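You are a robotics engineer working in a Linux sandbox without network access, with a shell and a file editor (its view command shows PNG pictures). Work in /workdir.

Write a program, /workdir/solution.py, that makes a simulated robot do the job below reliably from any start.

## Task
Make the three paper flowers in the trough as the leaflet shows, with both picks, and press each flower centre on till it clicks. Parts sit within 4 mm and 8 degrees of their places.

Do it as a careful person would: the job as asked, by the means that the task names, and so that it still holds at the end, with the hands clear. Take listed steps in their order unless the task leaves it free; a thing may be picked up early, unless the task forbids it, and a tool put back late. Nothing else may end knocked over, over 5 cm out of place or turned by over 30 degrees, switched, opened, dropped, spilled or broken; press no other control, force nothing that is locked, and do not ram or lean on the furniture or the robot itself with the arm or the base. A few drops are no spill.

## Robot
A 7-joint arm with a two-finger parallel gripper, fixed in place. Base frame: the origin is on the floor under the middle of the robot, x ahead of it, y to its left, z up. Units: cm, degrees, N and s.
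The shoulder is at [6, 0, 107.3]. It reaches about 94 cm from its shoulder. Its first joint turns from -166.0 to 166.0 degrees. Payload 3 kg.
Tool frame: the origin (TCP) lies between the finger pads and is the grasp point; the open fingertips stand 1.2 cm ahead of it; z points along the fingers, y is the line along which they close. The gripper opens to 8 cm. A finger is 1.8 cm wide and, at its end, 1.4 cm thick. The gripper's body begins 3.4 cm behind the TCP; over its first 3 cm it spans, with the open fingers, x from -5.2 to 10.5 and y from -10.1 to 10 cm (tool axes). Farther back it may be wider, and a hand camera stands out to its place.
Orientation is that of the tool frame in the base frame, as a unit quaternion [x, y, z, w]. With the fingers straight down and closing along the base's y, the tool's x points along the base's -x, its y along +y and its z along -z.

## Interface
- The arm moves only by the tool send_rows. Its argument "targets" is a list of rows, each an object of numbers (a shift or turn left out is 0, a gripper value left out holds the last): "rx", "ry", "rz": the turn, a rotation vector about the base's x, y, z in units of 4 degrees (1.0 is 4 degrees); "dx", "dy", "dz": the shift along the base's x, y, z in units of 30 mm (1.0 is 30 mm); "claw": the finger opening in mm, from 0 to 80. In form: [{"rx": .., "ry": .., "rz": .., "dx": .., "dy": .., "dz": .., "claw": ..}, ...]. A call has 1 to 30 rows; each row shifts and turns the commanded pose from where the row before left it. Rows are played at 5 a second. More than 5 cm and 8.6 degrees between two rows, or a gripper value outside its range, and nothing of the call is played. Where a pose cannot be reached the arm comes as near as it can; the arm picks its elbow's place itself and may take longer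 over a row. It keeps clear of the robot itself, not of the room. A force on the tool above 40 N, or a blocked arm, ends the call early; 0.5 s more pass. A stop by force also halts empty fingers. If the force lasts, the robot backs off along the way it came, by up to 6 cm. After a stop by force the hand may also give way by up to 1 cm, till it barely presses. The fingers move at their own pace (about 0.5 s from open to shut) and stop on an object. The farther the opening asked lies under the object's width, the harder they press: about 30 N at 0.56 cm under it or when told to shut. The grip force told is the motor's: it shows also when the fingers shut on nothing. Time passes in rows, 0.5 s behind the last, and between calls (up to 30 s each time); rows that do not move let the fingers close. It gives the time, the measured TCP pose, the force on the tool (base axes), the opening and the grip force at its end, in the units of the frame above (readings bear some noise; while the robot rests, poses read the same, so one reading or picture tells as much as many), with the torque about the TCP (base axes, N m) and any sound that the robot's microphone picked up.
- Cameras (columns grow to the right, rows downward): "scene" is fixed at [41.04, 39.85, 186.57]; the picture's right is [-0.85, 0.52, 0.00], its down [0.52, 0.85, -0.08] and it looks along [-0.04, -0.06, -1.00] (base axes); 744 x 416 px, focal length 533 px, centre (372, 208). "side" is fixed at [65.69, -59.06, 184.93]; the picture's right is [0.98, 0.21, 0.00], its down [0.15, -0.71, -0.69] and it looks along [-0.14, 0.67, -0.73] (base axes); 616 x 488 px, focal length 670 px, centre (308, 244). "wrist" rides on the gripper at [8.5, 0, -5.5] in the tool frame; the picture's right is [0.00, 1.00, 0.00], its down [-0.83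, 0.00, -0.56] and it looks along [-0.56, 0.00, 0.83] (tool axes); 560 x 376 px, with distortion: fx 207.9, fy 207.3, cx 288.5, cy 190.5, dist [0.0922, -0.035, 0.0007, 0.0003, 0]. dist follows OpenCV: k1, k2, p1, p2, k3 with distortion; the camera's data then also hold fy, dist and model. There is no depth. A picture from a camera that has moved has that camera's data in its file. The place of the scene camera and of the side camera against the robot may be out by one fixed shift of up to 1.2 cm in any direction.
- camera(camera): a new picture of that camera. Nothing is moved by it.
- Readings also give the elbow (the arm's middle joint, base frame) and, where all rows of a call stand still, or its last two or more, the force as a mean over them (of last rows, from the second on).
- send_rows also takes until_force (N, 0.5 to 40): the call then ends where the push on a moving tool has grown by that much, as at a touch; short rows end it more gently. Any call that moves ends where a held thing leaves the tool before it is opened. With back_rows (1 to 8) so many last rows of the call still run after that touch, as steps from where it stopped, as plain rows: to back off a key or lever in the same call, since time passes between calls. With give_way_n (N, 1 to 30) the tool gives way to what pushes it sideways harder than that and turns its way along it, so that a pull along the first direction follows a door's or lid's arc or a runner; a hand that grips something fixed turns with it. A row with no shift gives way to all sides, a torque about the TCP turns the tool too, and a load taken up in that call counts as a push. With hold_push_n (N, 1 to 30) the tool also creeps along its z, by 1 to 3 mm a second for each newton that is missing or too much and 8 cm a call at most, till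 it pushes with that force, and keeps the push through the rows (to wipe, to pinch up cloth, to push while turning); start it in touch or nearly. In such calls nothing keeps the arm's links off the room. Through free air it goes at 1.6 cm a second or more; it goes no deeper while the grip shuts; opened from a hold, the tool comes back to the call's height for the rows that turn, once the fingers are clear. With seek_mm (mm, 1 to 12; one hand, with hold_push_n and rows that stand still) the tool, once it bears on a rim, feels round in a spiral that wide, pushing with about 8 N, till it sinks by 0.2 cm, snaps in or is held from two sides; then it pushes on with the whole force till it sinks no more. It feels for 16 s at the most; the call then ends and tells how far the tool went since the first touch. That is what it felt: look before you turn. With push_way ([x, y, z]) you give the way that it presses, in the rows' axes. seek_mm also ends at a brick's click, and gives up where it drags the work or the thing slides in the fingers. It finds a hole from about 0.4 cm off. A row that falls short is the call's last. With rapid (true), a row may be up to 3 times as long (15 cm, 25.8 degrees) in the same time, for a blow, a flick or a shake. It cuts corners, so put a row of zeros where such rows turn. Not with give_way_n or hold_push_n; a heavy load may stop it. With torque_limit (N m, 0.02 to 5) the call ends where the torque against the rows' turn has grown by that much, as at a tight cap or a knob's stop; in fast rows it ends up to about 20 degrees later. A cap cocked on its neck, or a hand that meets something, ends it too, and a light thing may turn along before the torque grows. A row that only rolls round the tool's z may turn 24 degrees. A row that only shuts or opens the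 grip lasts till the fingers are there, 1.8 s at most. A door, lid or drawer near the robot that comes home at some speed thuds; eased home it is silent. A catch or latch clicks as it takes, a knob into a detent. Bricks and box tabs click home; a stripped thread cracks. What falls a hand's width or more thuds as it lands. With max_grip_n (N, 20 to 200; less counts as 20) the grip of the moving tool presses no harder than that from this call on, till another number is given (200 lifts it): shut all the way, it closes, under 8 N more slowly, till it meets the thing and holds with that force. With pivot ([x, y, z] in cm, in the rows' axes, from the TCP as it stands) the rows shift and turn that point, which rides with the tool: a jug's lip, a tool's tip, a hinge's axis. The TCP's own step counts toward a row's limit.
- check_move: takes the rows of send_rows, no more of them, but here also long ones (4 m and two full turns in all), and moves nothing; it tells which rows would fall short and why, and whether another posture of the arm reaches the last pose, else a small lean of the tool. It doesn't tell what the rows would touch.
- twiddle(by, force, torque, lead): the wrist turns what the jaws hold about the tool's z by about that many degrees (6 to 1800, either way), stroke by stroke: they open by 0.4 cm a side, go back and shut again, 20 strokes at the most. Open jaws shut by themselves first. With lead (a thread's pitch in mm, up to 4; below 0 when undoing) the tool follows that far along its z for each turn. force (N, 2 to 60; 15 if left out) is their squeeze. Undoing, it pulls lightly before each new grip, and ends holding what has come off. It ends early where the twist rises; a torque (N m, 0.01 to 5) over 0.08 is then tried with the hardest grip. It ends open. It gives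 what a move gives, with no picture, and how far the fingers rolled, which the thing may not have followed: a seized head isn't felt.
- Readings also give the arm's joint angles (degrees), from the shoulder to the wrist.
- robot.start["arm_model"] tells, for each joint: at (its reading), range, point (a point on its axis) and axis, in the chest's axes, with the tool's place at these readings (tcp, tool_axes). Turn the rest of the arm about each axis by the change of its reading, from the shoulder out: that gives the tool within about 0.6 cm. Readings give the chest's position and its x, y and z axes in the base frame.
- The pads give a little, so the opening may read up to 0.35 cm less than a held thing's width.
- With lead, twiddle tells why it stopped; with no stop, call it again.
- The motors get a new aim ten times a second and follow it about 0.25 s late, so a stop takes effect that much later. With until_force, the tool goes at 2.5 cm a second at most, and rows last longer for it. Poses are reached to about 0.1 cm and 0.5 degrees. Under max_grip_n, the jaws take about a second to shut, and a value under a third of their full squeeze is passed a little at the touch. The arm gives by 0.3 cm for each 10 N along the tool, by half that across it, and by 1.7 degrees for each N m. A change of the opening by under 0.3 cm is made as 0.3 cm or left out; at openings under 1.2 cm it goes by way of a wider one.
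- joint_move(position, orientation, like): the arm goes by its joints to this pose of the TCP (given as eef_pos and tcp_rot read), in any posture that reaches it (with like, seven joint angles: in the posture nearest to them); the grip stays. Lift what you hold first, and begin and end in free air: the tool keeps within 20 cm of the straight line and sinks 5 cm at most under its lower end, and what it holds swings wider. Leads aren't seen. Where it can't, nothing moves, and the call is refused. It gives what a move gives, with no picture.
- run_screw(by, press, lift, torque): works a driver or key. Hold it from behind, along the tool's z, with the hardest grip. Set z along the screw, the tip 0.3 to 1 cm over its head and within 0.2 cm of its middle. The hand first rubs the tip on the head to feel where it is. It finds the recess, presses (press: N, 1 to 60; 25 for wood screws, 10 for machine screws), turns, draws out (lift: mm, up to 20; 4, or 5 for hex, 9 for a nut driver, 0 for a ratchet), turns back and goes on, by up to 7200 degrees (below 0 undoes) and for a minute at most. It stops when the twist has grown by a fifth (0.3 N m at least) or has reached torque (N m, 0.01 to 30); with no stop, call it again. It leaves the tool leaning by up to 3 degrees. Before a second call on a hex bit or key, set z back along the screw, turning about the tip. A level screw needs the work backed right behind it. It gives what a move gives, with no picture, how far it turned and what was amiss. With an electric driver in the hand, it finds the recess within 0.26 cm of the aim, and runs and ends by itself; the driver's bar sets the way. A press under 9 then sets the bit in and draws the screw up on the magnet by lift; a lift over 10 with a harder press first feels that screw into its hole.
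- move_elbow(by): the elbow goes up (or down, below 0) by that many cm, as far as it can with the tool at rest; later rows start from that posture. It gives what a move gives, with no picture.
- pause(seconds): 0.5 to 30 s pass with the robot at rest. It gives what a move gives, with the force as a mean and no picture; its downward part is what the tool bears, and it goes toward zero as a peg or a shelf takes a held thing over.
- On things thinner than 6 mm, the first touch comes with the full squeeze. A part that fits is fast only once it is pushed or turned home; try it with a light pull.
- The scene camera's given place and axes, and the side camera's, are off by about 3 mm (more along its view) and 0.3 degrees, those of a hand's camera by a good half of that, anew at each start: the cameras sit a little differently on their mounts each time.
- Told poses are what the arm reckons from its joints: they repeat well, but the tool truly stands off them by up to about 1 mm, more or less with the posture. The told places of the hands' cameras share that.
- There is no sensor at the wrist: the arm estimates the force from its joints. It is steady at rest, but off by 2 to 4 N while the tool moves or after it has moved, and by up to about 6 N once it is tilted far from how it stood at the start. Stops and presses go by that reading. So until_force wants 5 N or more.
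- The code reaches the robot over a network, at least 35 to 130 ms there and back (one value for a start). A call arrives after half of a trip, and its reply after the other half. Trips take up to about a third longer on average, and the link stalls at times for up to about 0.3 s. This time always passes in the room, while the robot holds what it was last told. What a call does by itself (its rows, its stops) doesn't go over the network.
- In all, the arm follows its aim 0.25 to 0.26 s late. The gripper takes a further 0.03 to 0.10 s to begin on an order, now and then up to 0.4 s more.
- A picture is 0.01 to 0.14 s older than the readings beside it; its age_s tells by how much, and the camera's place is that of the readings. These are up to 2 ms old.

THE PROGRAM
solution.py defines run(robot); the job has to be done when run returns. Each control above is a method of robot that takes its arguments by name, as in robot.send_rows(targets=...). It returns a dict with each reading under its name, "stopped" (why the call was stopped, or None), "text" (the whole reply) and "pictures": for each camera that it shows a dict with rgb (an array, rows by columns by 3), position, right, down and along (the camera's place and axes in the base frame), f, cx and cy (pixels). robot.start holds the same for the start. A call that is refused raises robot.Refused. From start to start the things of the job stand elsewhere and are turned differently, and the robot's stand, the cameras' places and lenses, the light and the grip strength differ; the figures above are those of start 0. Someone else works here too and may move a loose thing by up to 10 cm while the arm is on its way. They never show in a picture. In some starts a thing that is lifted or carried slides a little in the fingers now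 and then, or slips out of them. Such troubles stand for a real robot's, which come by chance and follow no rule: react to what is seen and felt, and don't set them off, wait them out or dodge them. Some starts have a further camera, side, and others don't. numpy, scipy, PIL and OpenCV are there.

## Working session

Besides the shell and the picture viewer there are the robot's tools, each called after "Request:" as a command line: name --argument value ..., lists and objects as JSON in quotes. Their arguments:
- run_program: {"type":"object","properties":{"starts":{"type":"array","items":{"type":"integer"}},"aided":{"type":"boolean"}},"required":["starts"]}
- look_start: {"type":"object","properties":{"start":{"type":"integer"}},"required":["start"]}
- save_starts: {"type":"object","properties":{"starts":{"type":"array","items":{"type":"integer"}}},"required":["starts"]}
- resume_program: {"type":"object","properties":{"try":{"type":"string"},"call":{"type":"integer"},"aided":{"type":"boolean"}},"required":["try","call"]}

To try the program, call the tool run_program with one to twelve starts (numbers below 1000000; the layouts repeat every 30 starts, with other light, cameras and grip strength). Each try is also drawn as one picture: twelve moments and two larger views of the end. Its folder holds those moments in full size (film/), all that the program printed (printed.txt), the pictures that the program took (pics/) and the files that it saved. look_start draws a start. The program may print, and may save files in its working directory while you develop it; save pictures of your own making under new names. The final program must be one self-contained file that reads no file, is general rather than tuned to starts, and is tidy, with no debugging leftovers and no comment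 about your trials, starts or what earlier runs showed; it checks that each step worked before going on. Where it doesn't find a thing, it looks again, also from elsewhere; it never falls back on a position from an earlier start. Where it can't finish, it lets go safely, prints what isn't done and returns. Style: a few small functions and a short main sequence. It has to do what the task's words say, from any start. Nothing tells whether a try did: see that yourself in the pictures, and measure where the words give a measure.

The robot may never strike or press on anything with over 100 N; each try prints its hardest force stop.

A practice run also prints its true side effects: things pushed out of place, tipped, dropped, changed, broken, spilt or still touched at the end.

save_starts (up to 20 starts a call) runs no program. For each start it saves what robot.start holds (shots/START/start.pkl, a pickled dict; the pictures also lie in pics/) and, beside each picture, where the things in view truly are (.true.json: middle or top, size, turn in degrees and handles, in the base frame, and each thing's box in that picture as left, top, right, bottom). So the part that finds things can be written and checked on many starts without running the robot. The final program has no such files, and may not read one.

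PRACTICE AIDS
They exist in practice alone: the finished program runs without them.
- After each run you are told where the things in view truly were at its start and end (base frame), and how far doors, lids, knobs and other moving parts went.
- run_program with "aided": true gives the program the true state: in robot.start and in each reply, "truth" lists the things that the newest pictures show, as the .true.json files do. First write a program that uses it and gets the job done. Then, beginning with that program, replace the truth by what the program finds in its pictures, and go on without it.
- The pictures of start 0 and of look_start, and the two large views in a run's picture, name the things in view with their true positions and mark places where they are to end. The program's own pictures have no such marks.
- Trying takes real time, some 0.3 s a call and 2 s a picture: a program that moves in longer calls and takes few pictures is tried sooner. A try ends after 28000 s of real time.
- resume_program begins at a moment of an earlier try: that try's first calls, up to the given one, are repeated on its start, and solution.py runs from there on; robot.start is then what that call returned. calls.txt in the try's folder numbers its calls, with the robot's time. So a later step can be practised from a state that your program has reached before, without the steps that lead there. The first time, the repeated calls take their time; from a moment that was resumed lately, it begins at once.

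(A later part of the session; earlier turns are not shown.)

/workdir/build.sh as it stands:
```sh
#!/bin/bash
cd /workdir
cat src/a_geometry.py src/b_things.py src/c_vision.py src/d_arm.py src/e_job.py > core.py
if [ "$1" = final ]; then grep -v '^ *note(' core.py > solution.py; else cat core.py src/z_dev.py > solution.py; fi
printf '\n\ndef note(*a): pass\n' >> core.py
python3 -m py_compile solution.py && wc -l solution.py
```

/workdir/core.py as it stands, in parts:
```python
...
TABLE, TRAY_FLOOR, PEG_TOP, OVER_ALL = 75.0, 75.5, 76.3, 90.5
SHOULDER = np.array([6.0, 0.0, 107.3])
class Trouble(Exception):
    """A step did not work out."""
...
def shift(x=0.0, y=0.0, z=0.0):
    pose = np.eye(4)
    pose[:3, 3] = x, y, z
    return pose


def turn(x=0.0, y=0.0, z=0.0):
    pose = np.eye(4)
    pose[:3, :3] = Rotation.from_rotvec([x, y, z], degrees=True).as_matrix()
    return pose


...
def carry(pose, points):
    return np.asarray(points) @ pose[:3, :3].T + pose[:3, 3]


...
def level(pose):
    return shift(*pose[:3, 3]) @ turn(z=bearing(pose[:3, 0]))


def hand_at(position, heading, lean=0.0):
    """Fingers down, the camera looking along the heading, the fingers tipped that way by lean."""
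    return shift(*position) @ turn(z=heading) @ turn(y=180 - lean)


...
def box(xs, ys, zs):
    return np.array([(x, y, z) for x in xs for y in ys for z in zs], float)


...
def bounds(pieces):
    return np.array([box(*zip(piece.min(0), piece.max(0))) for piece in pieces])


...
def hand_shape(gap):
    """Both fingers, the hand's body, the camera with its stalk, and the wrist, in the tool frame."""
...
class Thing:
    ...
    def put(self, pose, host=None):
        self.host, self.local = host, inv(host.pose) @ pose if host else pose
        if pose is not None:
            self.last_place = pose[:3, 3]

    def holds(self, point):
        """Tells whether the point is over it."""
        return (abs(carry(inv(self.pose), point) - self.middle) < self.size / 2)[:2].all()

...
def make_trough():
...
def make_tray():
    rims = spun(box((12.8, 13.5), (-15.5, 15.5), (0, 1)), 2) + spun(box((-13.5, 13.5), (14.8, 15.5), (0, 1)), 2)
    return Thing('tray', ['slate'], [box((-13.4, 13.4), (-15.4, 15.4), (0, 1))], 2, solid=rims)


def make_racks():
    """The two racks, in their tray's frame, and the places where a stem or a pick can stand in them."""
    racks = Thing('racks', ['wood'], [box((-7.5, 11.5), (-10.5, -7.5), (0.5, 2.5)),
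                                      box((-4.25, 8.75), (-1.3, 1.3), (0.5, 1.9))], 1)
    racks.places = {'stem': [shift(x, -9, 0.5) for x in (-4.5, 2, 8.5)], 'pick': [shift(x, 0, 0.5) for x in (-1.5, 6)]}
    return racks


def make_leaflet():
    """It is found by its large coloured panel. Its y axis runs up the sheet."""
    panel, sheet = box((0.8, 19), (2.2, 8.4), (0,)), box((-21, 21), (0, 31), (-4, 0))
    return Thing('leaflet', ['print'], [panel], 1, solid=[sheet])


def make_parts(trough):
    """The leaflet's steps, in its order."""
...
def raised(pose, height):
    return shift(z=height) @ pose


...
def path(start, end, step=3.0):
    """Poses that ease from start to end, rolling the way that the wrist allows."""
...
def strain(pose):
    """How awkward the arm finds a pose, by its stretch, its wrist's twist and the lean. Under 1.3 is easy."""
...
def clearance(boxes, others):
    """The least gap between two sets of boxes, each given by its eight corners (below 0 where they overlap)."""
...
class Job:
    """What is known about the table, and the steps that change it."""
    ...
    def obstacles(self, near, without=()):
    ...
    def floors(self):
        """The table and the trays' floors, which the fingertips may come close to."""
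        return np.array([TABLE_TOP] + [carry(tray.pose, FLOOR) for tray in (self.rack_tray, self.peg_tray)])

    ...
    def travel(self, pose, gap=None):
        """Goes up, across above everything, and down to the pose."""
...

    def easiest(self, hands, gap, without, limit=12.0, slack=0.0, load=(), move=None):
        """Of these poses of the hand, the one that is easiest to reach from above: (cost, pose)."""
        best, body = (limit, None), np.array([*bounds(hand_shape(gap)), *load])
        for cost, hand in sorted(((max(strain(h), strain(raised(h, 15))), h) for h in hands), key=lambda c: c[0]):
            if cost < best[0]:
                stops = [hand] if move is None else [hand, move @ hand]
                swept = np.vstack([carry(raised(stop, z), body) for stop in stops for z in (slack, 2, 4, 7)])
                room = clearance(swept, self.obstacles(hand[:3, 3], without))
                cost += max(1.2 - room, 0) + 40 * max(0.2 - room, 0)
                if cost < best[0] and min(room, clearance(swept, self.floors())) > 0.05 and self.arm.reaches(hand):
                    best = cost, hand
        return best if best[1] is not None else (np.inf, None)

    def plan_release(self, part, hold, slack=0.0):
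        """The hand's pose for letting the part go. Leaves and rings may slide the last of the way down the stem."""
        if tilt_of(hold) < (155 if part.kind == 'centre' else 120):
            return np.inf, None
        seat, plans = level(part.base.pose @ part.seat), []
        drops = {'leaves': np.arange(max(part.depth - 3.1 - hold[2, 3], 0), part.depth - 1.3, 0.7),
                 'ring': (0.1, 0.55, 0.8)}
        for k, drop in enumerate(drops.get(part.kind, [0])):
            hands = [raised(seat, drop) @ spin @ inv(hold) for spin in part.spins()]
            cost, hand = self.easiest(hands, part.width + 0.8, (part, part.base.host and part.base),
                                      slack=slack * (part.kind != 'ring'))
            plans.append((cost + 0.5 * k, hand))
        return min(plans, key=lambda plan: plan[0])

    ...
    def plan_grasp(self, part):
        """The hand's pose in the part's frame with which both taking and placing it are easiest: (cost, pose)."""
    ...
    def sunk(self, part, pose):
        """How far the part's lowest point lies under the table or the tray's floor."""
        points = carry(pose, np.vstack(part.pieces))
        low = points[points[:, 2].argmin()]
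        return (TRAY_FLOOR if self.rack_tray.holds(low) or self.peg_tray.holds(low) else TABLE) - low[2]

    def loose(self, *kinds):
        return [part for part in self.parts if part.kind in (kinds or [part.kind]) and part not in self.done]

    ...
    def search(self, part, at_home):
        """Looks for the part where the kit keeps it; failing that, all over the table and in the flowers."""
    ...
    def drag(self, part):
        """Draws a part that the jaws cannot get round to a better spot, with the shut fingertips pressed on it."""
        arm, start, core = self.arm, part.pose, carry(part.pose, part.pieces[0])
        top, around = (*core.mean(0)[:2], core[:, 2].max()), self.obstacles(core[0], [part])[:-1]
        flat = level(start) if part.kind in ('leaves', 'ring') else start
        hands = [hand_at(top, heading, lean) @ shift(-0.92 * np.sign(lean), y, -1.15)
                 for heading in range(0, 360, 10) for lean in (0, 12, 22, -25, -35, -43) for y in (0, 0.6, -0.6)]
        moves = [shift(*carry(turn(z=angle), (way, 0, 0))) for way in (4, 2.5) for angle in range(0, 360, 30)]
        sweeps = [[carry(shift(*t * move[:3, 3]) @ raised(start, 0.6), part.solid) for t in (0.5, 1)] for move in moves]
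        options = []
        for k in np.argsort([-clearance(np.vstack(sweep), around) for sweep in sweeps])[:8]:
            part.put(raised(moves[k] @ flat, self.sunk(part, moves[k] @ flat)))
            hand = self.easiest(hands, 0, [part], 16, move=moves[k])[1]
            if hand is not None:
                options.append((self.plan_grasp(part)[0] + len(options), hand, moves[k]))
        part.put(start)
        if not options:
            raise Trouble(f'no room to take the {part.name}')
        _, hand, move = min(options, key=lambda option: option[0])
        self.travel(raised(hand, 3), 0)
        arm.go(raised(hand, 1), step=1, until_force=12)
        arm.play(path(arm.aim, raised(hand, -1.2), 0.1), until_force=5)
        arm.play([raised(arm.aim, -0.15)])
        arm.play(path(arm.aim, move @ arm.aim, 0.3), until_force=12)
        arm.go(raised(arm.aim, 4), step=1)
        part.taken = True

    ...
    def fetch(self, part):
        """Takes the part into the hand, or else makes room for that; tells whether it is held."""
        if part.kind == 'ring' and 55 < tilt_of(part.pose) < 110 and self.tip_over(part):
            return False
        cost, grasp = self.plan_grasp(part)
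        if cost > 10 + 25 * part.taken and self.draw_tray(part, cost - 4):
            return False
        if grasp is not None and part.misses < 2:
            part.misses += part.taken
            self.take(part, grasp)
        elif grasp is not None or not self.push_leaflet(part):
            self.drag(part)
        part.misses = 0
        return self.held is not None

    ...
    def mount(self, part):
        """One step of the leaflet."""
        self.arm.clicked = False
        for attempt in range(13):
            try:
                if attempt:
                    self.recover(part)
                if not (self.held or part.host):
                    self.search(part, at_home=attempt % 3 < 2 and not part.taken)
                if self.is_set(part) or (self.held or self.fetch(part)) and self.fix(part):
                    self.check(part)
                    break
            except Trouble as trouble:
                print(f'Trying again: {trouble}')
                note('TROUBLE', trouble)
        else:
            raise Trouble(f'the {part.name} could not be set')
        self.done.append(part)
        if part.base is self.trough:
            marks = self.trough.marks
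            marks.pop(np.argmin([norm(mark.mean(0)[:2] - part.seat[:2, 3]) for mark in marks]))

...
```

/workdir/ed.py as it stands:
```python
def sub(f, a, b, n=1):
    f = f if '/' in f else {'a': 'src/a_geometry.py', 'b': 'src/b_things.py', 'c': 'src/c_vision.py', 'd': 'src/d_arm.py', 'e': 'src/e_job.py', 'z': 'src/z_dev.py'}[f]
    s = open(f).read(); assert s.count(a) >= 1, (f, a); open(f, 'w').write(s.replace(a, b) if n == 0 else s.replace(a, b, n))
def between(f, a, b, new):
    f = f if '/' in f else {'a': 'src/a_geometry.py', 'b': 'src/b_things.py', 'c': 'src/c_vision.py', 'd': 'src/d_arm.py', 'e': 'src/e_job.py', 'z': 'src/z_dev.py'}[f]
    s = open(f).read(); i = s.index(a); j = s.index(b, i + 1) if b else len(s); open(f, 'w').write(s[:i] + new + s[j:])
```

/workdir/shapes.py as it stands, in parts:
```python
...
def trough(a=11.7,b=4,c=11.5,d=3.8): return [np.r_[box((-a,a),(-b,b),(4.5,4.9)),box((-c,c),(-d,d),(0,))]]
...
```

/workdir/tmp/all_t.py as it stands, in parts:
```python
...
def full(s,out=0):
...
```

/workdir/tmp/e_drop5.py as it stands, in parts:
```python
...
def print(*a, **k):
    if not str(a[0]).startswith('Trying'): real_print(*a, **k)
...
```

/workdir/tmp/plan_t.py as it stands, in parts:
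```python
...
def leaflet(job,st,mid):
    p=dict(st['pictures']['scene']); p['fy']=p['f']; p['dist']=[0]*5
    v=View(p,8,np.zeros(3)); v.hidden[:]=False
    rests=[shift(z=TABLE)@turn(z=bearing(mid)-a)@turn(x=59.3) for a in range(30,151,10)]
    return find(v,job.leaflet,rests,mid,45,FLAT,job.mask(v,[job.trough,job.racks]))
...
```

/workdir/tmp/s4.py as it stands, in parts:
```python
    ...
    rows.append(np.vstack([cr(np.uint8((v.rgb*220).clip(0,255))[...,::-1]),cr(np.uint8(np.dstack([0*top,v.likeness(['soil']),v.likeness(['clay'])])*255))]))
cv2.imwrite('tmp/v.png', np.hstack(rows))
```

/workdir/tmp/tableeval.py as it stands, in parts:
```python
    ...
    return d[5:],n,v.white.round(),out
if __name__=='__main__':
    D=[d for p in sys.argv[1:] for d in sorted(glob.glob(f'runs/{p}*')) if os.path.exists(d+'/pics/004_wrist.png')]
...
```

```bash
cd /workdir && grep -v '^    #' runs/077_start218/log.txt | cut -c1-170 | head -130; cat off.py; cat exp.sh from.sh; cat tmp/e_drop3.py
```

```text
table [46.61 32.65 75.  ] yaw -154.7 tilt 0.0 [64.46 15.08 75.02] yaw 136.0 tilt 0.0 [25.07 55.42 75.01] yaw 129.4 tilt 0.0 [ 0.03  0.09 -0.02]
 p3 leaflet 0.90 [57.96 49.15 75.01] yaw -44.5 tilt 59.3 
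 p4 trough 0.74 [46.58 32.67 74.98] yaw -154.7 tilt 0.0 
share 0.99
tray 0.16 [124.05   9.17  75.  ] yaw 164.1 tilt 0.0
tray 0.16 [121.91  14.02  75.  ] yaw 80.5 tilt 0.0
 p5 racks 0.75 [64.5  15.13 74.97] yaw 136.1 tilt 0.0 
 p5 found red pick 0.70 [65.58 14.09 75.47] yaw 136.1 tilt 0.0 
 p5 found teal pick 0.74 [60.14 19.43 75.47] yaw 136.1 tilt 0.0 
 p5 found dark green stem 0.38 [73.98 18.5  75.47] yaw 136.1 tilt 0.0 
 p5 found light brown stem 0.53 [64.74 27.74 75.47] yaw 136.1 tilt 0.0 
 p5 found light green stem 0.52 [69.49 23.08 75.47] yaw 136.1 tilt 0.0 
#10 PLAN red pick 0.21 heading 46 lean 0
 p6 close red pick 0.98 [65.46 14.12 75.47] yaw 135.7 tilt 0.4 
 p7 close red pick 1.00 [65.53 14.13 75.45] yaw 135.7 tilt 0.3 
 p8 rest red pick 0.98 [0.23 0.01 5.54] change [0.24 0.01 0.  ] 
 p9 held red pick 0.01 [0.24 0.   5.47] change [ 0.01 -0.01 -0.07] [ 0.09  0.12 -0.03] 
TROUBLE the red pick is not in the hand
 p10 held red pick 0.02 [0.23 0.01 5.56] change [-0.    0.    0.02] [-0.01 -0.02 -0.  ] 
tray 0.15 [124.12   9.47  75.01] yaw 163.9 tilt 0.0
tray 0.16 [121.19  14.22  75.  ] yaw 80.5 tilt 0.0
 p11 racks 0.79 [64.49 15.15 74.97] yaw 136.1 tilt 0.0 
 p11 found red pick -0.00 [59.95 19.53 75.47] yaw 136.1 tilt 0.0 
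 p11 found teal pick 0.78 [60.3  19.36 75.47] yaw 136.1 tilt 0.0 
 p11 found dark green stem 0.37 [73.75 18.46 75.47] yaw 136.1 tilt 0.0 
 p11 found light brown stem 0.55 [64.89 27.84 75.47] yaw 136.1 tilt 0.0 
 p11 found light green stem 0.50 [69.28 23.02 75.47] yaw 136.1 tilt 0.0 
 p13 found yellow centre 0.49 [75.61 22.68 75.47] yaw 1.1 tilt 0.0 
 p13 found red pick 0.74 [63.54 19.28 75.73] yaw 59.7 tilt 90.4 
 p13 found brown centre 0.65 [60.2  27.41 75.54] yaw 3.2 tilt 0.0 
 p13 found cream centre 0.87 [63.58 10.84 75.57] yaw 2.6 tilt 0.1 
 p15 close red pick 0.97 [63.52 19.27 75.85] yaw 59.9 tilt 91.8 
#44 PLAN red pick 35.00 None
draw 180 1.4
#44 PLAN red pick 35.00 None
draw 140 0.2
draw -140 1.4
#44 PLAN red pick 35.00 None
draw 90 0.5
#44 PLAN red pick 35.00 None
draw -90 1.4
#44 PLAN red pick 35.00 None
#44 PLAN red pick 35.00 None
#44 PLAN red pick 35.00 None
tray 0.15 [121.33  14.13  75.  ] yaw 80.8 tilt 0.0
tray 0.15 [121.53  14.14  75.  ] yaw 80.5 tilt 0.0
 p16 racks 0.78 [64.51 15.12 74.97] yaw 136.1 tilt 0.0 
 p16 found red pick 0.02 [60.39 19.66 75.47] yaw 136.1 tilt 0.0 
 p16 found teal pick 0.72 [60.18 19.28 75.47] yaw 136.1 tilt 0.0 
 p16 found dark green stem 0.41 [74.43 18.61 75.47] yaw 136.1 tilt 0.0 
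 p16 found light brown stem 0.54 [64.91 27.81 75.47] yaw 136.1 tilt 0.0 
 p16 found light green stem 0.53 [69.3  22.99 75.47] yaw 136.1 tilt 0.0 
 p18 found yellow centre 0.34 [75.02 22.27 76.2 ] yaw -0.2 tilt 0.1 
 p18 found red pick 0.88 [62.44 21.35 75.74] yaw 59.2 tilt 91.2 
 p18 found brown centre 0.62 [60.26 27.46 75.45] yaw 2.0 tilt 0.1 
 p18 found cream centre 0.89 [63.61 10.84 75.49] yaw -1.3 tilt 0.0 
 p20 close red pick 0.96 [62.37 21.35 75.73] yaw 59.2 tilt 90.3 
#66 PLAN red pick 35.00 None
draw 180 1.4
#66 PLAN red pick 35.00 None
draw 140 0.2
draw -140 1.4
#66 PLAN red pick 35.00 None
draw 90 0.5
#66 PLAN red pick 35.00 None
draw -90 1.4
#66 PLAN red pick 35.00 None
#66 PLAN red pick 35.00 None
#66 PLAN red pick 35.00 None
tray 0.14 [121.38  14.16  75.  ] yaw 80.7 tilt 0.0
tray 0.14 [121.95  14.1   75.  ] yaw 80.6 tilt 0.0
 p21 racks 0.78 [64.52 15.14 74.97] yaw 136.1 tilt 0.0 
 p21 found red pick -0.00 [60.12 19.57 75.47] yaw 136.1 tilt 0.0 
 p21 found teal pick 0.74 [60.16 19.43 75.47] yaw 136.1 tilt 0.0 
 p21 found dark green stem 0.39 [73.78 18.45 75.47] yaw 136.1 tilt 0.0 
 p21 found light brown stem 0.53 [64.92 27.83 75.47] yaw 136.1 tilt 0.0 
 p21 found light green stem 0.51 [69.31 23.01 75.47] yaw 136.1 tilt 0.0 
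 p23 found yellow centre 0.28 [75.51 22.62 75.64] yaw 1.4 tilt 0.0 
 p23 found red pick 0.83 [63.6  19.15 75.9 ] yaw 59.5 tilt 92.1 
 p23 found brown centre 0.62 [60.25 27.45 75.47] yaw -2.1 tilt 0.0 
 p23 found cream centre 0.81 [63.64 10.84 75.48] yaw -0.9 tilt 0.1 
 p25 close red pick 0.95 [63.59 19.19 75.83] yaw 58.9 tilt 90.7 
#88 PLAN red pick 35.00 None
draw 180 1.4
#88 PLAN red pick 35.00 None
draw 140 0.2
draw -140 1.4
#88 PLAN red pick 35.00 None
draw 90 0.5
#88 PLAN red pick 35.00 None
draw -90 1.4
#88 PLAN red pick 35.00 None
#88 PLAN red pick 35.00 None
#88 PLAN red pick 35.00 None
#88 PLAN red pick 35.00 None
tray 0.14 [121.37  14.17  75.  ] yaw 80.7 tilt 0.0
tray 0.16 [122.28  14.1   75.  ] yaw 80.2 tilt 0.0
 p26 racks 0.79 [64.5  15.14 74.98] yaw 136.2 tilt 0.0 
 p26 found red pick 0.00 [65.58 14.11 75.48] yaw 136.2 tilt 0.0 
 p26 found teal pick 0.74 [60.17 19.3  75.48] yaw 136.2 tilt 0.0 
 p26 found dark green stem 0.39 [74.43 18.64 75.48] yaw 136.2 tilt 0.0 
 p26 found light brown stem 0.53 [64.73 27.75 75.48] yaw 136.2 tilt 0.0 
 p26 found light green stem 0.52 [69.29 23.02 75.48] yaw 136.2 tilt 0.0 
 p28 found yellow centre 0.33 [76.24 22.2  75.98] yaw -150.5 tilt 90.0 
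 p28 found red pick 0.87 [61.77 22.46 75.82] yaw 58.6 tilt 91.1 
 p28 found brown centre 0.60 [60.23 27.46 75.48] yaw 4.3 tilt 0.1 
 p28 found cream centre 0.88 [63.6  10.85 75.52] yaw 5.5 tilt 0.1 
 p30 close red pick 0.96 [61.78 22.47 75.74] yaw 58.2 tilt 90.5 
#110 PLAN red pick 35.00 None
draw 180 1.4
#110 PLAN red pick 35.00 None
draw 140 0.2
draw -140 1.4
#110 PLAN red pick 35.00 None
draw 90 0.5
#110 PLAN red pick 35.00 None
draw -90 1.4
#110 PLAN red pick 35.00 None
#110 PLAN red pick 35.00 None
#110 PLAN red pick 35.00 None
tray 0.15 [121.39  14.24  75.  ] yaw 80.5 tilt 0.0
tray 0.16 [121.48  14.26  75.  ] yaw 80.3 tilt 0.0
 p31 racks 0.77 [64.51 15.15 74.97] yaw 136.1 tilt 0.0 
 p31 found red pick 0.00 [65.39 14.22 75.47] yaw 136.1 tilt 0.0 
 p31 found teal pick 0.72 [60.15 19.44 75.47] yaw 136.1 tilt 0.0 
 p31 found dark green stem 0.36 [73.56 18.4  75.47] yaw 136.1 tilt 0.0 
 p31 found light brown stem 0.54 [64.75 27.76 75.47] yaw 136.1 tilt 0.0 
 p31 found light green stem 0.51 [69.3  23.02 75.47] yaw 136.1 tilt 0.0 
 p33 found yellow centre 0.30 [75.55 22.66 75.55] yaw 1.1 tilt 0.1 
 p33 found red pick 0.91 [62.89 20.59 76.01] yaw 59.2 tilt 92.8 
from core import *
import json, glob, re
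np.set_printoptions(suppress=True, precision=2, linewidth=200)
def vecs(l): return [np.array(v.split(), float) for v in re.findall(r'\[([^\]]*)\]', l) if ',' not in v]
class Run:
    def __init__(s, name):
        s.d = 'runs/' + name; s.L = open(s.d + '/log.txt').read().split('\n')
        s.calls = [int(l.split()[0]) for l in open(s.d + '/calls.txt') if 'camera' in l]
        s.err = [vecs(l)[-1] for l in s.L if l.startswith('table')][0]
        s.gaps = [(int(m.group(1)), float(m.group(2))) for m in (re.match(r' +#(\d+) .* gap ([\d.]+)', l) for l in s.L) if m]
        s.whites = []; s.files = sorted(glob.glob(s.d + '/pics/*_wrist.png'), key=lambda f: int(f.split('/')[-1].split('_')[0]))
        for n in range(1, 8): s.whites.append(s.view(n).white)
    def view(s, n):
        c = s.calls[n - 1]; f = s.files[n][:-4]
        j = json.load(open(f + '.json')); j['rgb'] = cv2.imread(f + '.png')[..., ::-1]
        gap = ([8] + [g for k, g in s.gaps if k < c])[-1]
        return View(j, gap, s.err, s.whites)
    def lines(s, pat):
        for i, l in enumerate(s.L):
            m = re.match(r' p(\d+) (' + pat + r') (\d\.\d\d) \[(.*?)\] yaw (\S+) tilt (\S+)', l)
            if m: g = m.groups(); yield i, int(g[0]), g[1], float(g[-4]), np.array(g[-3].split(), float), float(g[-2]), float(g[-1])
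def runs(*pats): return [Run(d[5:]) for p in pats for d in sorted(glob.glob(f'runs/{p}*')) if len(glob.glob(d + '/pics/*_wrist.png')) > 20]
#!/bin/bash
# usage: exp.sh file : core + dev logging + experiment's own run()
cd /workdir; ./build.sh >/dev/null; cat $1 >> solution.py; python3 -m py_compile solution.py
#!/bin/bash
# usage: from.sh DONE UNTIL
cd /workdir; ./exp.sh tmp/e_from.py; echo "DONE, UNTIL, FLIP = $1, $2, 0" >> solution.py

def real_run(robot):
    global CAP
    job = Job(robot); arm = job.arm
    rng = np.random.default_rng(int(abs(arm.pose[0,3])*1000 + abs(arm.pose[1,3])*100) + SEED)
    plan = dict(left=None); real_play = Arm.play
    def play(s, poses, gap=None, **o):
        if job.held is None or plan['left'] is None: return real_play(s, poses, gap, **o)
        way = np.cumsum([norm((b - a)[:3, 3]) for a, b in zip([s.aim] + poses, poses)])
        if plan['left'] >= way[-1]:
            plan['left'] -= way[-1]; return real_play(s, poses, gap, **o)
        k = int(np.searchsorted(way, plan['left'])); plan['left'] = None
        if k and not real_play(s, poses[:k], gap, **o): return False
        say('DROP', job.held.name, s.aim[:3, 3], '#', STATE['calls'], 'p', STATE['pics']); plan['did'] = s.aim[2, 3]
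        w = job.held.width
        ok = real_play(s, poses[k:k + 2], w + 0.6, **o); real_play(s, [s.aim], w + 0.6); real_play(s, [s.aim], max(w - 1.2, 0))
        return ok and (real_play(s, poses[k + 2:], None, **o) if poses[k + 2:] else True)
    Arm.play = play
    job.survey(); bad = []; out = []
    for part in job.parts:
        if part.base in bad or STATE['pics'] > 480: continue
        plan.update(left=rng.uniform(4, 21) if rng.random() < CHANCE.get(part.kind) else None, did=None)
        c = STATE['calls']; CAP = STATE['pics'] + 90
        try: job.mount(part); res = 'ok'
        except (Trouble, robot.Refused) as e:
            res = 'FAILED'; say('FAILED', part.name, e); plan['left'] = None
            if part.kind == 'leaves': part.put(part.base.pose @ part.seat, part.base); job.done.append(part)
            else: bad += [part] + [part.base] * (part.base is not job.trough)
            try: job.withdraw()
            except Trouble: break
        if plan['did'] or res != 'ok': out.append(f"{part.name} {plan['did'] or 0:.0f} {res} {STATE['calls'] - c}")
    job.withdraw(); print('; '.join(out))
real_print = print
def print(*a, **k):
    if not str(a[0]).startswith('Trying'): real_print(*a, **k)
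SEED, CHANCE = 3, dict(pick=.6, stem=.2, leaves=.6, ring=.25, centre=.8)
```

```bash
cd /workdir && cat tmp/fails.py | head -20; for d in runs/05[0-9]_* runs/060_* runs/066_* runs/077_*; do if [ -f $d/printed.txt ]; then s=$(grep -c 'Trying again' $d/printed.txt); if [ $s -gt 0 ] || grep -q 'Not done' $d/printed.txt; then echo "$(basename $d): $(grep -h 'Trying again\|Not done' $d/printed.txt | cut -c1-70 | sed 's/Trying again: //' | uniq -c | tr -s ' ' | tr '\n' ';' | cut -c1-330)"; fi; fi; done
```

```text
import sys,glob,re,itertools
for d in sorted(glob.glob(f'runs/{sys.argv[1]}_*')):
    L=open(d+'/log.txt').read().split('\n')
    drops=[i for i,l in enumerate(L) if l.startswith('DROP')]
    for i,l in enumerate(L):
        if l.startswith('FAILED'):
            j=max([k for k in drops if k<i] or [0]); print(d[5:],L[j][:80],'lines',j,i)
            ev=[]
            for x in L[j:i]:
                if x.startswith('TROUBLE'): ev.append('T:'+x[8:].replace('the ','')[:40])
                elif 'PLAN' in x: ev.append('P'+' '.join(x.split()[-5:]).split(' ',0)[0].replace('heading ','h').replace(' lean ','l') if 'None' not in x else 'P-')
            print('    ',' | '.join(k+('*%d'%n if n>1 else '') for k,n in ((k,len(list(g))) for k,g in itertools.groupby(ev)))[:420])
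            c=[x for x in L[j:i] if ' close ' in x or ' found ' in x and ' '.join(L[j].split()[1:3]) in x and 'None' not in x]
            for x in c[:1]+c[-1:]: print('      ',x[:140])
051_start132:  1 the teal pick is not in the hand; 3 the teal pick is no longer where it was; 2 the jaws missed the teal pick; 1 the hand met something; 1 Not done (the teal pick could not be set): teal pick, dark green stem,;
051_start141:  3 the yellow centre is not in the hand;
054_start145:  13 the light brown stem did not go in; 1 Not done (the light brown stem could not be set): light brown stem, li;
054_start150:  1 the purple ring did not go on;
054_start151:  13 the green leaves is not in its place; 1 Not done (the green leaves could not be set): green leaves, pink ring,;
054_start153:  1 no room to take the cream centre; 12 a pose is out of reach; 1 Not done (the cream centre could not be set): cream centre;
054_start154:  1 the green leaves is not in the hand;
056_start157:  1 the red pick did not go in; 1 the yellow ring did not go on;
056_start160:  1 the cream centre is not in the hand;
056_start164:  1 the yellow ring was not felt;
058_start168:  1 the white ring did not go on;
058_start173:  1 the green leaves is not in the hand;
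059_start181:  1 the cream centre is not in the hand;
059_start183:  1 the orange ring did not go on; 3 the cream centre was not found; 1 Not done (too many pictures): cream centre;
059_start184:  1 the orange ring did not go on;
059_start186:  3 the cream centre was not found; 1 Not done (too many pictures): cream centre;
059_start190:  1 the purple ring did not go on;
060_start183:  1 the yellow centre is not in the hand;
060_start213:  1 the green leaves is not in the hand; 1 the purple ring is not in the hand; 5 the purple ring was not found; 1 Not done (too many pictures): purple ring, yellow centre, brown centre;
060_start216:  1 the blue ring was not felt; 4 the blue ring is not in the hand; 1 the blue ring was not felt; 1 the cream centre did not go in;
060_start273:  2 the orange ring did not go on;
066_start192:  1 the green leaves is not in the hand;
066_start193:  1 the red pick did not go in;
066_start194:  1 Not done (the trays and the trough were not all found): red pick, teal;
066_start195:  1 the white ring did not go on;
077_start209:  1 the green leaves is not in the hand;
077_start210:  1 the racks were not found;
077_start211:  1 the cream centre did not go in;
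077_start217:  1 the brown centre did not go in;
077_start218:  1 the red pick is not in the hand; 7 no room to take the red pick; 1 Not done (the red pick could not be set): red pick, teal pick, dark gr;
```

```bash
cd /workdir && cat > tmp/aisle.py <<'EOF'
import sys, re, glob, time, io, contextlib
sys.path.insert(0, '.')
from core import *
import core
np.set_printoptions(suppress=True, precision=2, linewidth=200)
def P(l):
    m = re.search(r'\[(.*?)\] yaw (\S+) tilt (\S+)', l); return np.array(m[1].split(), float), float(m[2]), float(m[3])
class FakeArm:
    aim = hand_at((40, 20, 100), 30); moves = 0
    def reaches(s, pose): return max(strain(pose), strain(raised(pose, 15))) < 9
    def go(s, pose, *a, **k): s.aim = pose
    def play(s, poses, *a, **k): s.aim = poses[-1]; return True
    def jaws(s, *a): pass
def scene(d):
    L = open(d + '/log.txt').read().split('\n')
    job = Job.__new__(Job); job.arm = FakeArm()
    job.trough, job.leaflet, job.racks = make_trough(), make_leaflet(), make_racks()
    job.rack_tray, job.peg_tray = make_tray(), make_tray(); job.parts = make_parts(job.trough); job.done = []; job.held = job.hold = None
    job.travel = lambda pose, gap=None: job.arm.go(pose)
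    first = lambda key: next(l for l in L if re.match(r' p\d+ ' + key + r' \d', l) and 'None' not in l)
    p, y, t = P(first('trough')); job.trough.put(shift(*p) @ turn(z=y))
    p, y, t = P(first('racks')); job.racks.put(shift(*p) @ turn(z=y)); job.rack_tray.put(job.racks.pose); job.rack_tray.home = p
    p, y, t = P(first('leaflet')); job.leaflet.put(shift(*p) @ turn(z=y) @ turn(x=59.3))
    m = re.findall(r'\[(.*?)\] yaw (\S+)', next(l for l in L if l.startswith('table')))[2]
    job.peg_tray.put(shift(*np.array(m[0].split(), float)) @ turn(z=float(m[1]))); job.peg_tray.home = job.peg_tray.pose[:3, 3]
    for part in job.parts:
        if part.kind in ('pick', 'stem', 'centre'):
            p, y, t = P(first(('close ' if part.kind == 'centre' else 'found ') + part.name)); part.put(shift(*p) @ turn(z=y))
    return job
def trial(d, seed, kind):
    rng = np.random.default_rng(seed); job = scene(d)
    k = rng.integers(2) if kind == 'pick' else 2 + rng.integers(3); part = job.parts[k]
    for p in job.parts[:k]: p.put(job.trough.pose @ p.seat, job.trough); job.done.append(p)
    home = inv(job.racks.pose) @ part.pose
    while True:
        xy = home[:2, 3] + rng.normal(0, 4, 2); a = rng.uniform(0, 360)
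        pose = job.racks.pose @ shift(*xy, 0.5 + part.size[1] / 2) @ turn(z=a) @ turn(x=90) @ shift(*-part.middle)
        part.put(pose)
        if job.rack_tray.holds(carry(pose, part.middle)) and clearance(carry(pose, part.solid), job.obstacles(pose[:3, 3], [part])) > 0: break
    part.taken = True; t = time.time(); story = []
    def take(p, grasp): job.held = p; story.append('take')
    job.take = take; job.find_leaflet = lambda: story.append('leaflet')
    real = job.drag
    def drag(p):
        stops = []; play = job.arm.play
        def spy(poses, *a, **k): stops.append((job.arm.aim, poses[-1])); return play(poses, *a, **k)
        job.arm.play = spy
        try: real(p)
        finally: del job.arm.play
        a, b = stops[-1]; p.put(b @ inv(a) @ p.pose); story.append('drag%.0f' % norm((b - a)[:3, 3]))
    job.drag = drag
    for n in range(6):
        try:
            if job.fetch(part): break
        except Trouble as e: story.append('STUCK'); break
    return job.held is not None, f'{d[5:]} {seed} {part.name} {xy} a{(a - 90) % 180:.0f} {story} {time.time() - t:.0f}s'
if __name__ == '__main__':
    from multiprocessing import Pool
    kind, n = sys.argv[1], int(sys.argv[2])
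    D = [d for d in sorted(glob.glob('runs/077_*') + glob.glob('runs/066_*')) if 'done 17' in open(d + '/printed.txt').read()]
    with Pool(2) as pool: R = pool.starmap(trial, [(D[s % len(D)], s, kind) for s in range(n)], 1)
    for ok, s in R:
        if "['take']" not in s: print('ok  ' if ok else 'FAIL', s)
    print(sum(r[0] for r in R), 'of', len(R))
EOF
./build.sh && OMP_NUM_THREADS=1 timeout 560 python3 tmp/aisle.py pick 44
```

```text
1557 solution.py
FAIL 066_start192 0 teal pick [ 9.72 -2.96] a67 ['drag2', 'drag2', 'drag2', 'drag2', 'drag2', 'drag2'] 86s
ok   066_start195 2 teal pick [ 9.95 -1.45] a66 ['drag2', 'take'] 16s
ok   066_start196 3 teal pick [ 3.25 -4.35] a74 ['drag3', 'drag4', 'take'] 18s
ok   066_start198 5 teal pick [ 5.6  -4.79] a154 ['drag2', 'drag2', 'drag2', 'drag2', 'drag2', 'take'] 76s
FAIL 066_start199 6 red pick [-5.79 -3.39] a13 ['drag3', 'drag2', 'drag2', 'drag2', 'drag2', 'drag2'] 46s
ok   066_start200 7 teal pick [ 4.22 -4.19] a92 ['drag2', 'take'] 8s
ok   066_start201 8 teal pick [9.6  3.63] a82 ['drag4', 'take'] 4s
ok   066_start203 10 teal pick [ 3.13 -3.34] a144 ['drag4', 'drag4', 'drag2', 'drag2', 'drag2', 'take'] 15s
ok   077_start204 11 red pick [4.08 4.81] a100 ['drag4', 'take'] 4s
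ok   077_start206 13 teal pick [-6.36  3.69] a4 ['drag4', 'take'] 4s
ok   077_start212 19 teal pick [9.92 1.51] a112 ['drag4', 'take'] 10s
FAIL 077_start217 20 teal pick [ 1.57 -4.94] a21 ['drag2', 'drag4', 'drag2', 'drag2', 'drag2', 'drag2'] 51s
FAIL 066_start192 22 teal pick [ 1.12 -5.35] a145 ['drag2', 'drag2', 'drag2', 'drag3', 'drag2', 'drag3'] 94s
FAIL 066_start193 23 red pick [-1.15 -5.38] a1 ['STUCK'] 16s
ok   066_start198 27 red pick [1.61 3.85] a26 ['drag4', 'take'] 7s
FAIL 066_start203 32 teal pick [ 7.72 -4.36] a41 ['drag2', 'drag2', 'drag2', 'drag2', 'drag2', 'drag2'] 77s
ok   077_start204 33 teal pick [-0.22  3.79] a2 ['drag4', 'take'] 2s
ok   077_start206 35 red pick [1.58 4.6 ] a71 ['drag4', 'take'] 3s
ok   077_start207 36 red pick [-1.48 -3.59] a141 ['drag2', 'drag4', 'drag4', 'take'] 20s
FAIL 077_start208 37 red pick [-3.23 -5.12] a163 ['STUCK'] 13s
FAIL 077_start211 40 teal pick [ 3.84 -3.83] a166 ['drag2', 'drag2', 'drag2', 'drag2', 'drag2', 'drag2'] 39s
ok   077_start219 43 teal pick [-1.91  3.67] a1 ['drag4', 'take'] 3s
36 of 44
```

```bash
cd /workdir && cp -r src src_v73b && cat > tmp/p74.py <<'EOF'
import sys; sys.path.insert(0, '.')
from ed import *
between('e', '    def easiest(', '    def plan_release(', '''    def room(self, stops, body, without, slack=0.0):
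        """How far the hand keeps from other things, and from the floor, as it comes down to these poses."""
        swept = np.vstack([carry(raised(stop, z), body) for stop in stops for z in (slack, 2, 4, 7)])
        return clearance(swept, self.obstacles(stops[0][:3, 3], without)), clearance(swept, self.floors())

    def easiest(self, hands, gap, without, limit=12.0, slack=0.0, load=(), move=None):
        """Of these poses of the hand, the one that is easiest to reach from above: (cost, pose)."""
        best, body = (limit, None), np.array([*bounds(hand_shape(gap)), *load])
        for cost, hand in sorted(((max(strain(h), strain(raised(h, 15))), h) for h in hands), key=lambda c: c[0]):
            if cost < best[0]:
                stops = [hand] + ([] if move is None else path(hand, move @ hand))
                room, height = self.room(stops, body, without, slack)
                cost += max(1.2 - room, 0) + 40 * max(0.2 - room, 0)
                if cost < best[0] and min(room, height) > 0.05 and self.arm.reaches(hand):
                    best = cost, hand
        return best if best[1] is not None else (np.inf, None)

''')
between('e', '    def drag(', '        self.travel(raised(hand, 3), 0)', '''    def drag_moves(self, part):
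        """Moves for a hemmed-in part, the best first: short ones to where it is clear, long ones into the open."""
        def sweep(move):
            stops = np.linspace(0, move[:3, 3], int(norm(move[:3, 3]) / 2.1) + 2)[1:]
            return clearance(np.vstack([carry(shift(*stop), solid) for stop in stops]), around)

        def openness(move):
            post = box((-0.1, 0.1), (-0.1, 0.1), (3, 9)) + carry(move, middle)
            return min(clearance(post[None], tall), 11) + min(sweep(move), 2)

        middle, solid = carry(part.pose, part.middle), carry(raised(part.pose, 0.6), part.solid)
        around = self.obstacles(middle, [part])[:-1]
        tall = around[around[:, :, 2].max(1) > TABLE + 3]
        short, long = ([shift(*carry(self.racks.pose @ turn(z=angle), (way, 0, 0))[:2] - self.racks.pose[:2, 3])
                        for way in ways for angle in range(0, 360, step)] for ways, step in (((4, 2.5), 30), ((5, 8, 12), 15)))
        long = [move for move in long if self.rack_tray.holds(carry(move, middle)) and sweep(move) > 0.15]
        return sorted(long, key=openness)[::-1], sorted(short, key=sweep)[::-1][:8]

    def plan_drag(self, part):
        """The pose of the shut fingertips on the part, and their move."""
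        start, core = part.pose, carry(part.pose, part.pieces[0])
        flat, body = level(start) if part.kind in ('leaves', 'ring') else start, bounds(hand_shape(0))
        hands = [hand_at((*core.mean(0)[:2], core[:, 2].max()), heading, lean) @ shift(-0.92 * np.sign(lean), y, -1.15)
                 for heading in range(0, 360, 10) for lean in (0, 12, 22, -25, -35, -43) for y in (0, 0.6, -0.6)]
        hands = [hand for hand in hands if strain(hand) < 16 and min(self.room([hand], body, [part])) > 0.05]
        options = []
        for extra, moves in zip((4, 0), self.drag_moves(part)):
            pairs = ((self.easiest(hands, 0, [part], 16, move=move)[1], move) for move in moves)
            for k, (hand, move) in enumerate(itertools.islice((pair for pair in pairs if pair[0] is not None), 8 - extra)):
                part.put(raised(move @ flat, self.sunk(part, move @ flat)))
                options.append((self.plan_grasp(part)[0] + k + extra, hand, move))
                part.put(start)
        if not options:
            raise Trouble(f'no room to take the {part.name}')
        return min(options, key=lambda option: option[0])[1:]

    def drag(self, part):
        """Draws a part that the jaws cannot get round to a better spot, with the shut fingertips pressed on it."""
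        arm, (hand, move) = self.arm, self.plan_drag(part)
''')
sub('e', '''        cost, grasp = self.plan_grasp(part)
        if cost > 10''', '''        cost, grasp = self.plan_grasp(part)
        fellows = [other for other in self.loose(part.kind) if other.local is not None and not other.taken]
        if grasp is None and part.taken and part.base is self.trough and fellows:
            self.mount(fellows[0])
            return False
        if cost > 10''')
sub('e', '''        for part in job.parts:
            job.mount(part)
''', '''        while job.loose():
            job.mount(job.loose()[0])
''')
sub('tmp/aisle.py', "    real = job.drag\n", "    def mount(p): p.put(job.trough.pose @ p.seat, job.trough); p.taken = True; job.done.append(p); story.append('other')\n    job.mount = mount\n    real = job.drag\n")
EOF
python3 tmp/p74.py && ./build.sh && OMP_NUM_THREADS=1 timeout 570 python3 tmp/aisle.py pick 44
```

```text
1585 solution.py
FAIL 066_start192 0 teal pick [ 9.72 -2.96] a67 ['drag2', 'drag2', 'drag2', 'drag2', 'drag2', 'drag2'] 25s
ok   066_start193 1 red pick [-9.06 -0.7 ] a10 ['other', 'take'] 0s
ok   066_start195 2 teal pick [ 9.95 -1.45] a66 ['drag3', 'take'] 5s
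FAIL 066_start196 3 teal pick [ 3.25 -4.35] a74 ['drag3', 'drag3', 'drag3', 'drag3', 'drag3', 'drag4'] 20s
ok   066_start198 5 teal pick [ 5.6  -4.79] a154 ['drag8', 'drag4', 'take'] 8s
FAIL 066_start199 6 red pick [-5.79 -3.39] a13 ['other', 'drag12', 'drag8', 'drag8', 'drag8', 'drag8'] 24s
ok   066_start200 7 teal pick [ 4.22 -4.19] a92 ['drag2', 'take'] 3s
ok   066_start201 8 teal pick [9.6  3.63] a82 ['drag4', 'take'] 8s
ok   066_start203 10 teal pick [ 3.13 -3.34] a144 ['drag3', 'drag2', 'drag12', 'drag8', 'take'] 13s
ok   077_start204 11 red pick [4.08 4.81] a100 ['other', 'drag4', 'take'] 6s
ok   077_start206 13 teal pick [-6.36  3.69] a4 ['drag5', 'take'] 7s
ok   077_start212 19 teal pick [9.92 1.51] a112 ['drag3', 'take'] 7s
ok   077_start217 20 teal pick [ 1.57 -4.94] a21 ['drag8', 'drag5', 'drag12', 'drag2', 'take'] 22s
FAIL 066_start192 22 teal pick [ 1.12 -5.35] a145 ['drag2', 'drag5', 'drag5', 'drag5', 'drag5', 'drag5'] 11s
ok   066_start193 23 red pick [-1.15 -5.38] a1 ['other', 'drag8', 'drag3', 'take'] 9s
ok   066_start198 27 red pick [1.61 3.85] a26 ['other', 'take'] 0s
ok   066_start203 32 teal pick [ 7.72 -4.36] a41 ['drag12', 'drag5', 'drag12', 'take'] 8s
ok   077_start204 33 teal pick [-0.22  3.79] a2 ['drag4', 'take'] 5s
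ok   077_start206 35 red pick [1.58 4.6 ] a71 ['other', 'drag4', 'take'] 5s
ok   077_start207 36 red pick [-1.48 -3.59] a141 ['other', 'drag8', 'take'] 3s
FAIL 077_start208 37 red pick [-3.23 -5.12] a163 ['other', 'drag8', 'drag5', 'drag5', 'drag5', 'drag5'] 27s
FAIL 077_start211 40 teal pick [ 3.84 -3.83] a166 ['drag5', 'drag8', 'drag8', 'drag8', 'drag8', 'drag8'] 20s
ok   077_start219 43 teal pick [-1.91  3.67] a1 ['drag4', 'take'] 6s
38 of 44
```

```bash
cd /workdir && diff -q src src_v73b; grep -n "def drag_moves\|def plan_drag\|def room\|fellows" src/e_job.py; ls runs | tail -3
```

```text
Files src/e_job.py and src_v73b/e_job.py differ
93:    def room(self, stops, body, without, slack=0.0):
450:    def drag_moves(self, part):
468:    def plan_drag(self, part):
774:        fellows = [other for other in self.loose(part.kind) if other.local is not None and not other.taken]
775:        if grasp is None and part.taken and part.base is self.trough and fellows:
776:            self.mount(fellows[0])
077_start217
077_start218
077_start219
```

```bash
cd /workdir && cat > tmp/aisle_map.py <<'EOF'
import sys; sys.path.insert(0, 'tmp'); sys.path.insert(0, '.')
from aisle import *
from multiprocessing import Pool
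D = [d for d in sorted(glob.glob('runs/077_*') + glob.glob('runs/066_*')) if 'done 17' in open(d + '/printed.txt').read()]
def one(seed):
    d = D[seed % len(D)]; rng = np.random.default_rng(seed); job = scene(d)
    k = rng.integers(2); part = job.parts[k]
    for p in job.parts[:k]: p.put(job.trough.pose @ p.seat, job.trough); job.done.append(p)
    home = inv(job.racks.pose) @ part.pose
    while True:
        xy = home[:2, 3] + rng.normal(0, 4, 2); a = rng.uniform(0, 360)
        pose = job.racks.pose @ shift(*xy, 0.5 + part.size[1] / 2) @ turn(z=a) @ turn(x=90) @ shift(*-part.middle)
        part.put(pose)
        if job.rack_tray.holds(carry(pose, part.middle)) and clearance(carry(pose, part.solid), job.obstacles(pose[:3, 3], [part])) > 0: break
    if k == 0: p = job.parts[1]; p.put(job.trough.pose @ p.seat, job.trough); job.done.append(p)
    S = 10; im = np.full((520, 520, 3), 255, np.uint8); R = inv(job.racks.pose)
    px = lambda p: np.int32(np.c_[260 + S * p[:, 0], 260 - S * p[:, 1]])
    for b in job.obstacles(job.racks.pose[:3, 3], [part])[:-1]:
        cv2.polylines(im, [cv2.convexHull(px(carry(R, b)))], True, (0, 0, 200) if b[:, 2].max() > TABLE + 3 else (150, 150, 150), 1)
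    for x in range(-10, 11, 4):
        for y in (-4.5, 0, 4, 8, 12):
            part.put(job.racks.pose @ shift(x, y, 0.65) @ turn(z=a) @ turn(x=90) @ shift(*-part.middle))
            if clearance(carry(part.pose, part.solid), job.obstacles(part.pose[:3, 3], [part])) < 0: continue
            c = job.plan_grasp(part)[0]
            cv2.putText(im, '%.0f' % c if c < 99 else 'x', tuple(px(np.array([[x - .5, y - .5]]))[0].tolist()), 0, .45, (0, 140, 0) if c < 99 else (0, 0, 0), 1)
    part.put(pose)
    for n in range(6):
        for b in carry(part.pose, part.solid): cv2.polylines(im, [cv2.convexHull(px(carry(R, b)))], True, (255, 40 * n, 0), 1)
        if job.plan_grasp(part)[1] is not None: break
        try: part.put(job.plan_drag(part)[1] @ part.pose)
        except Trouble: break
    s = carry(R, SHOULDER); u = s / norm(s[:2]) * 24
    cv2.circle(im, tuple(px(u[None])[0].tolist()), 6, (0, 0, 0), -1); cv2.putText(im, f'{seed} d{norm(s[:2]):.0f}', (5, 20), 0, .6, (0, 0, 0), 1)
    return im
with Pool(2) as pool: I = pool.map(one, [int(s) for s in sys.argv[1:]], 1)
I += [I[0] * 0] * (-len(I) % 3)
cv2.imwrite('tmp/v.png', np.vstack([np.hstack(I[i:i + 3]) for i in range(0, len(I), 3)]))
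EOF
OMP_NUM_THREADS=1 timeout 570 python3 tmp/aisle_map.py 0 3 6 22 37 40
```

```text
(no output)
```

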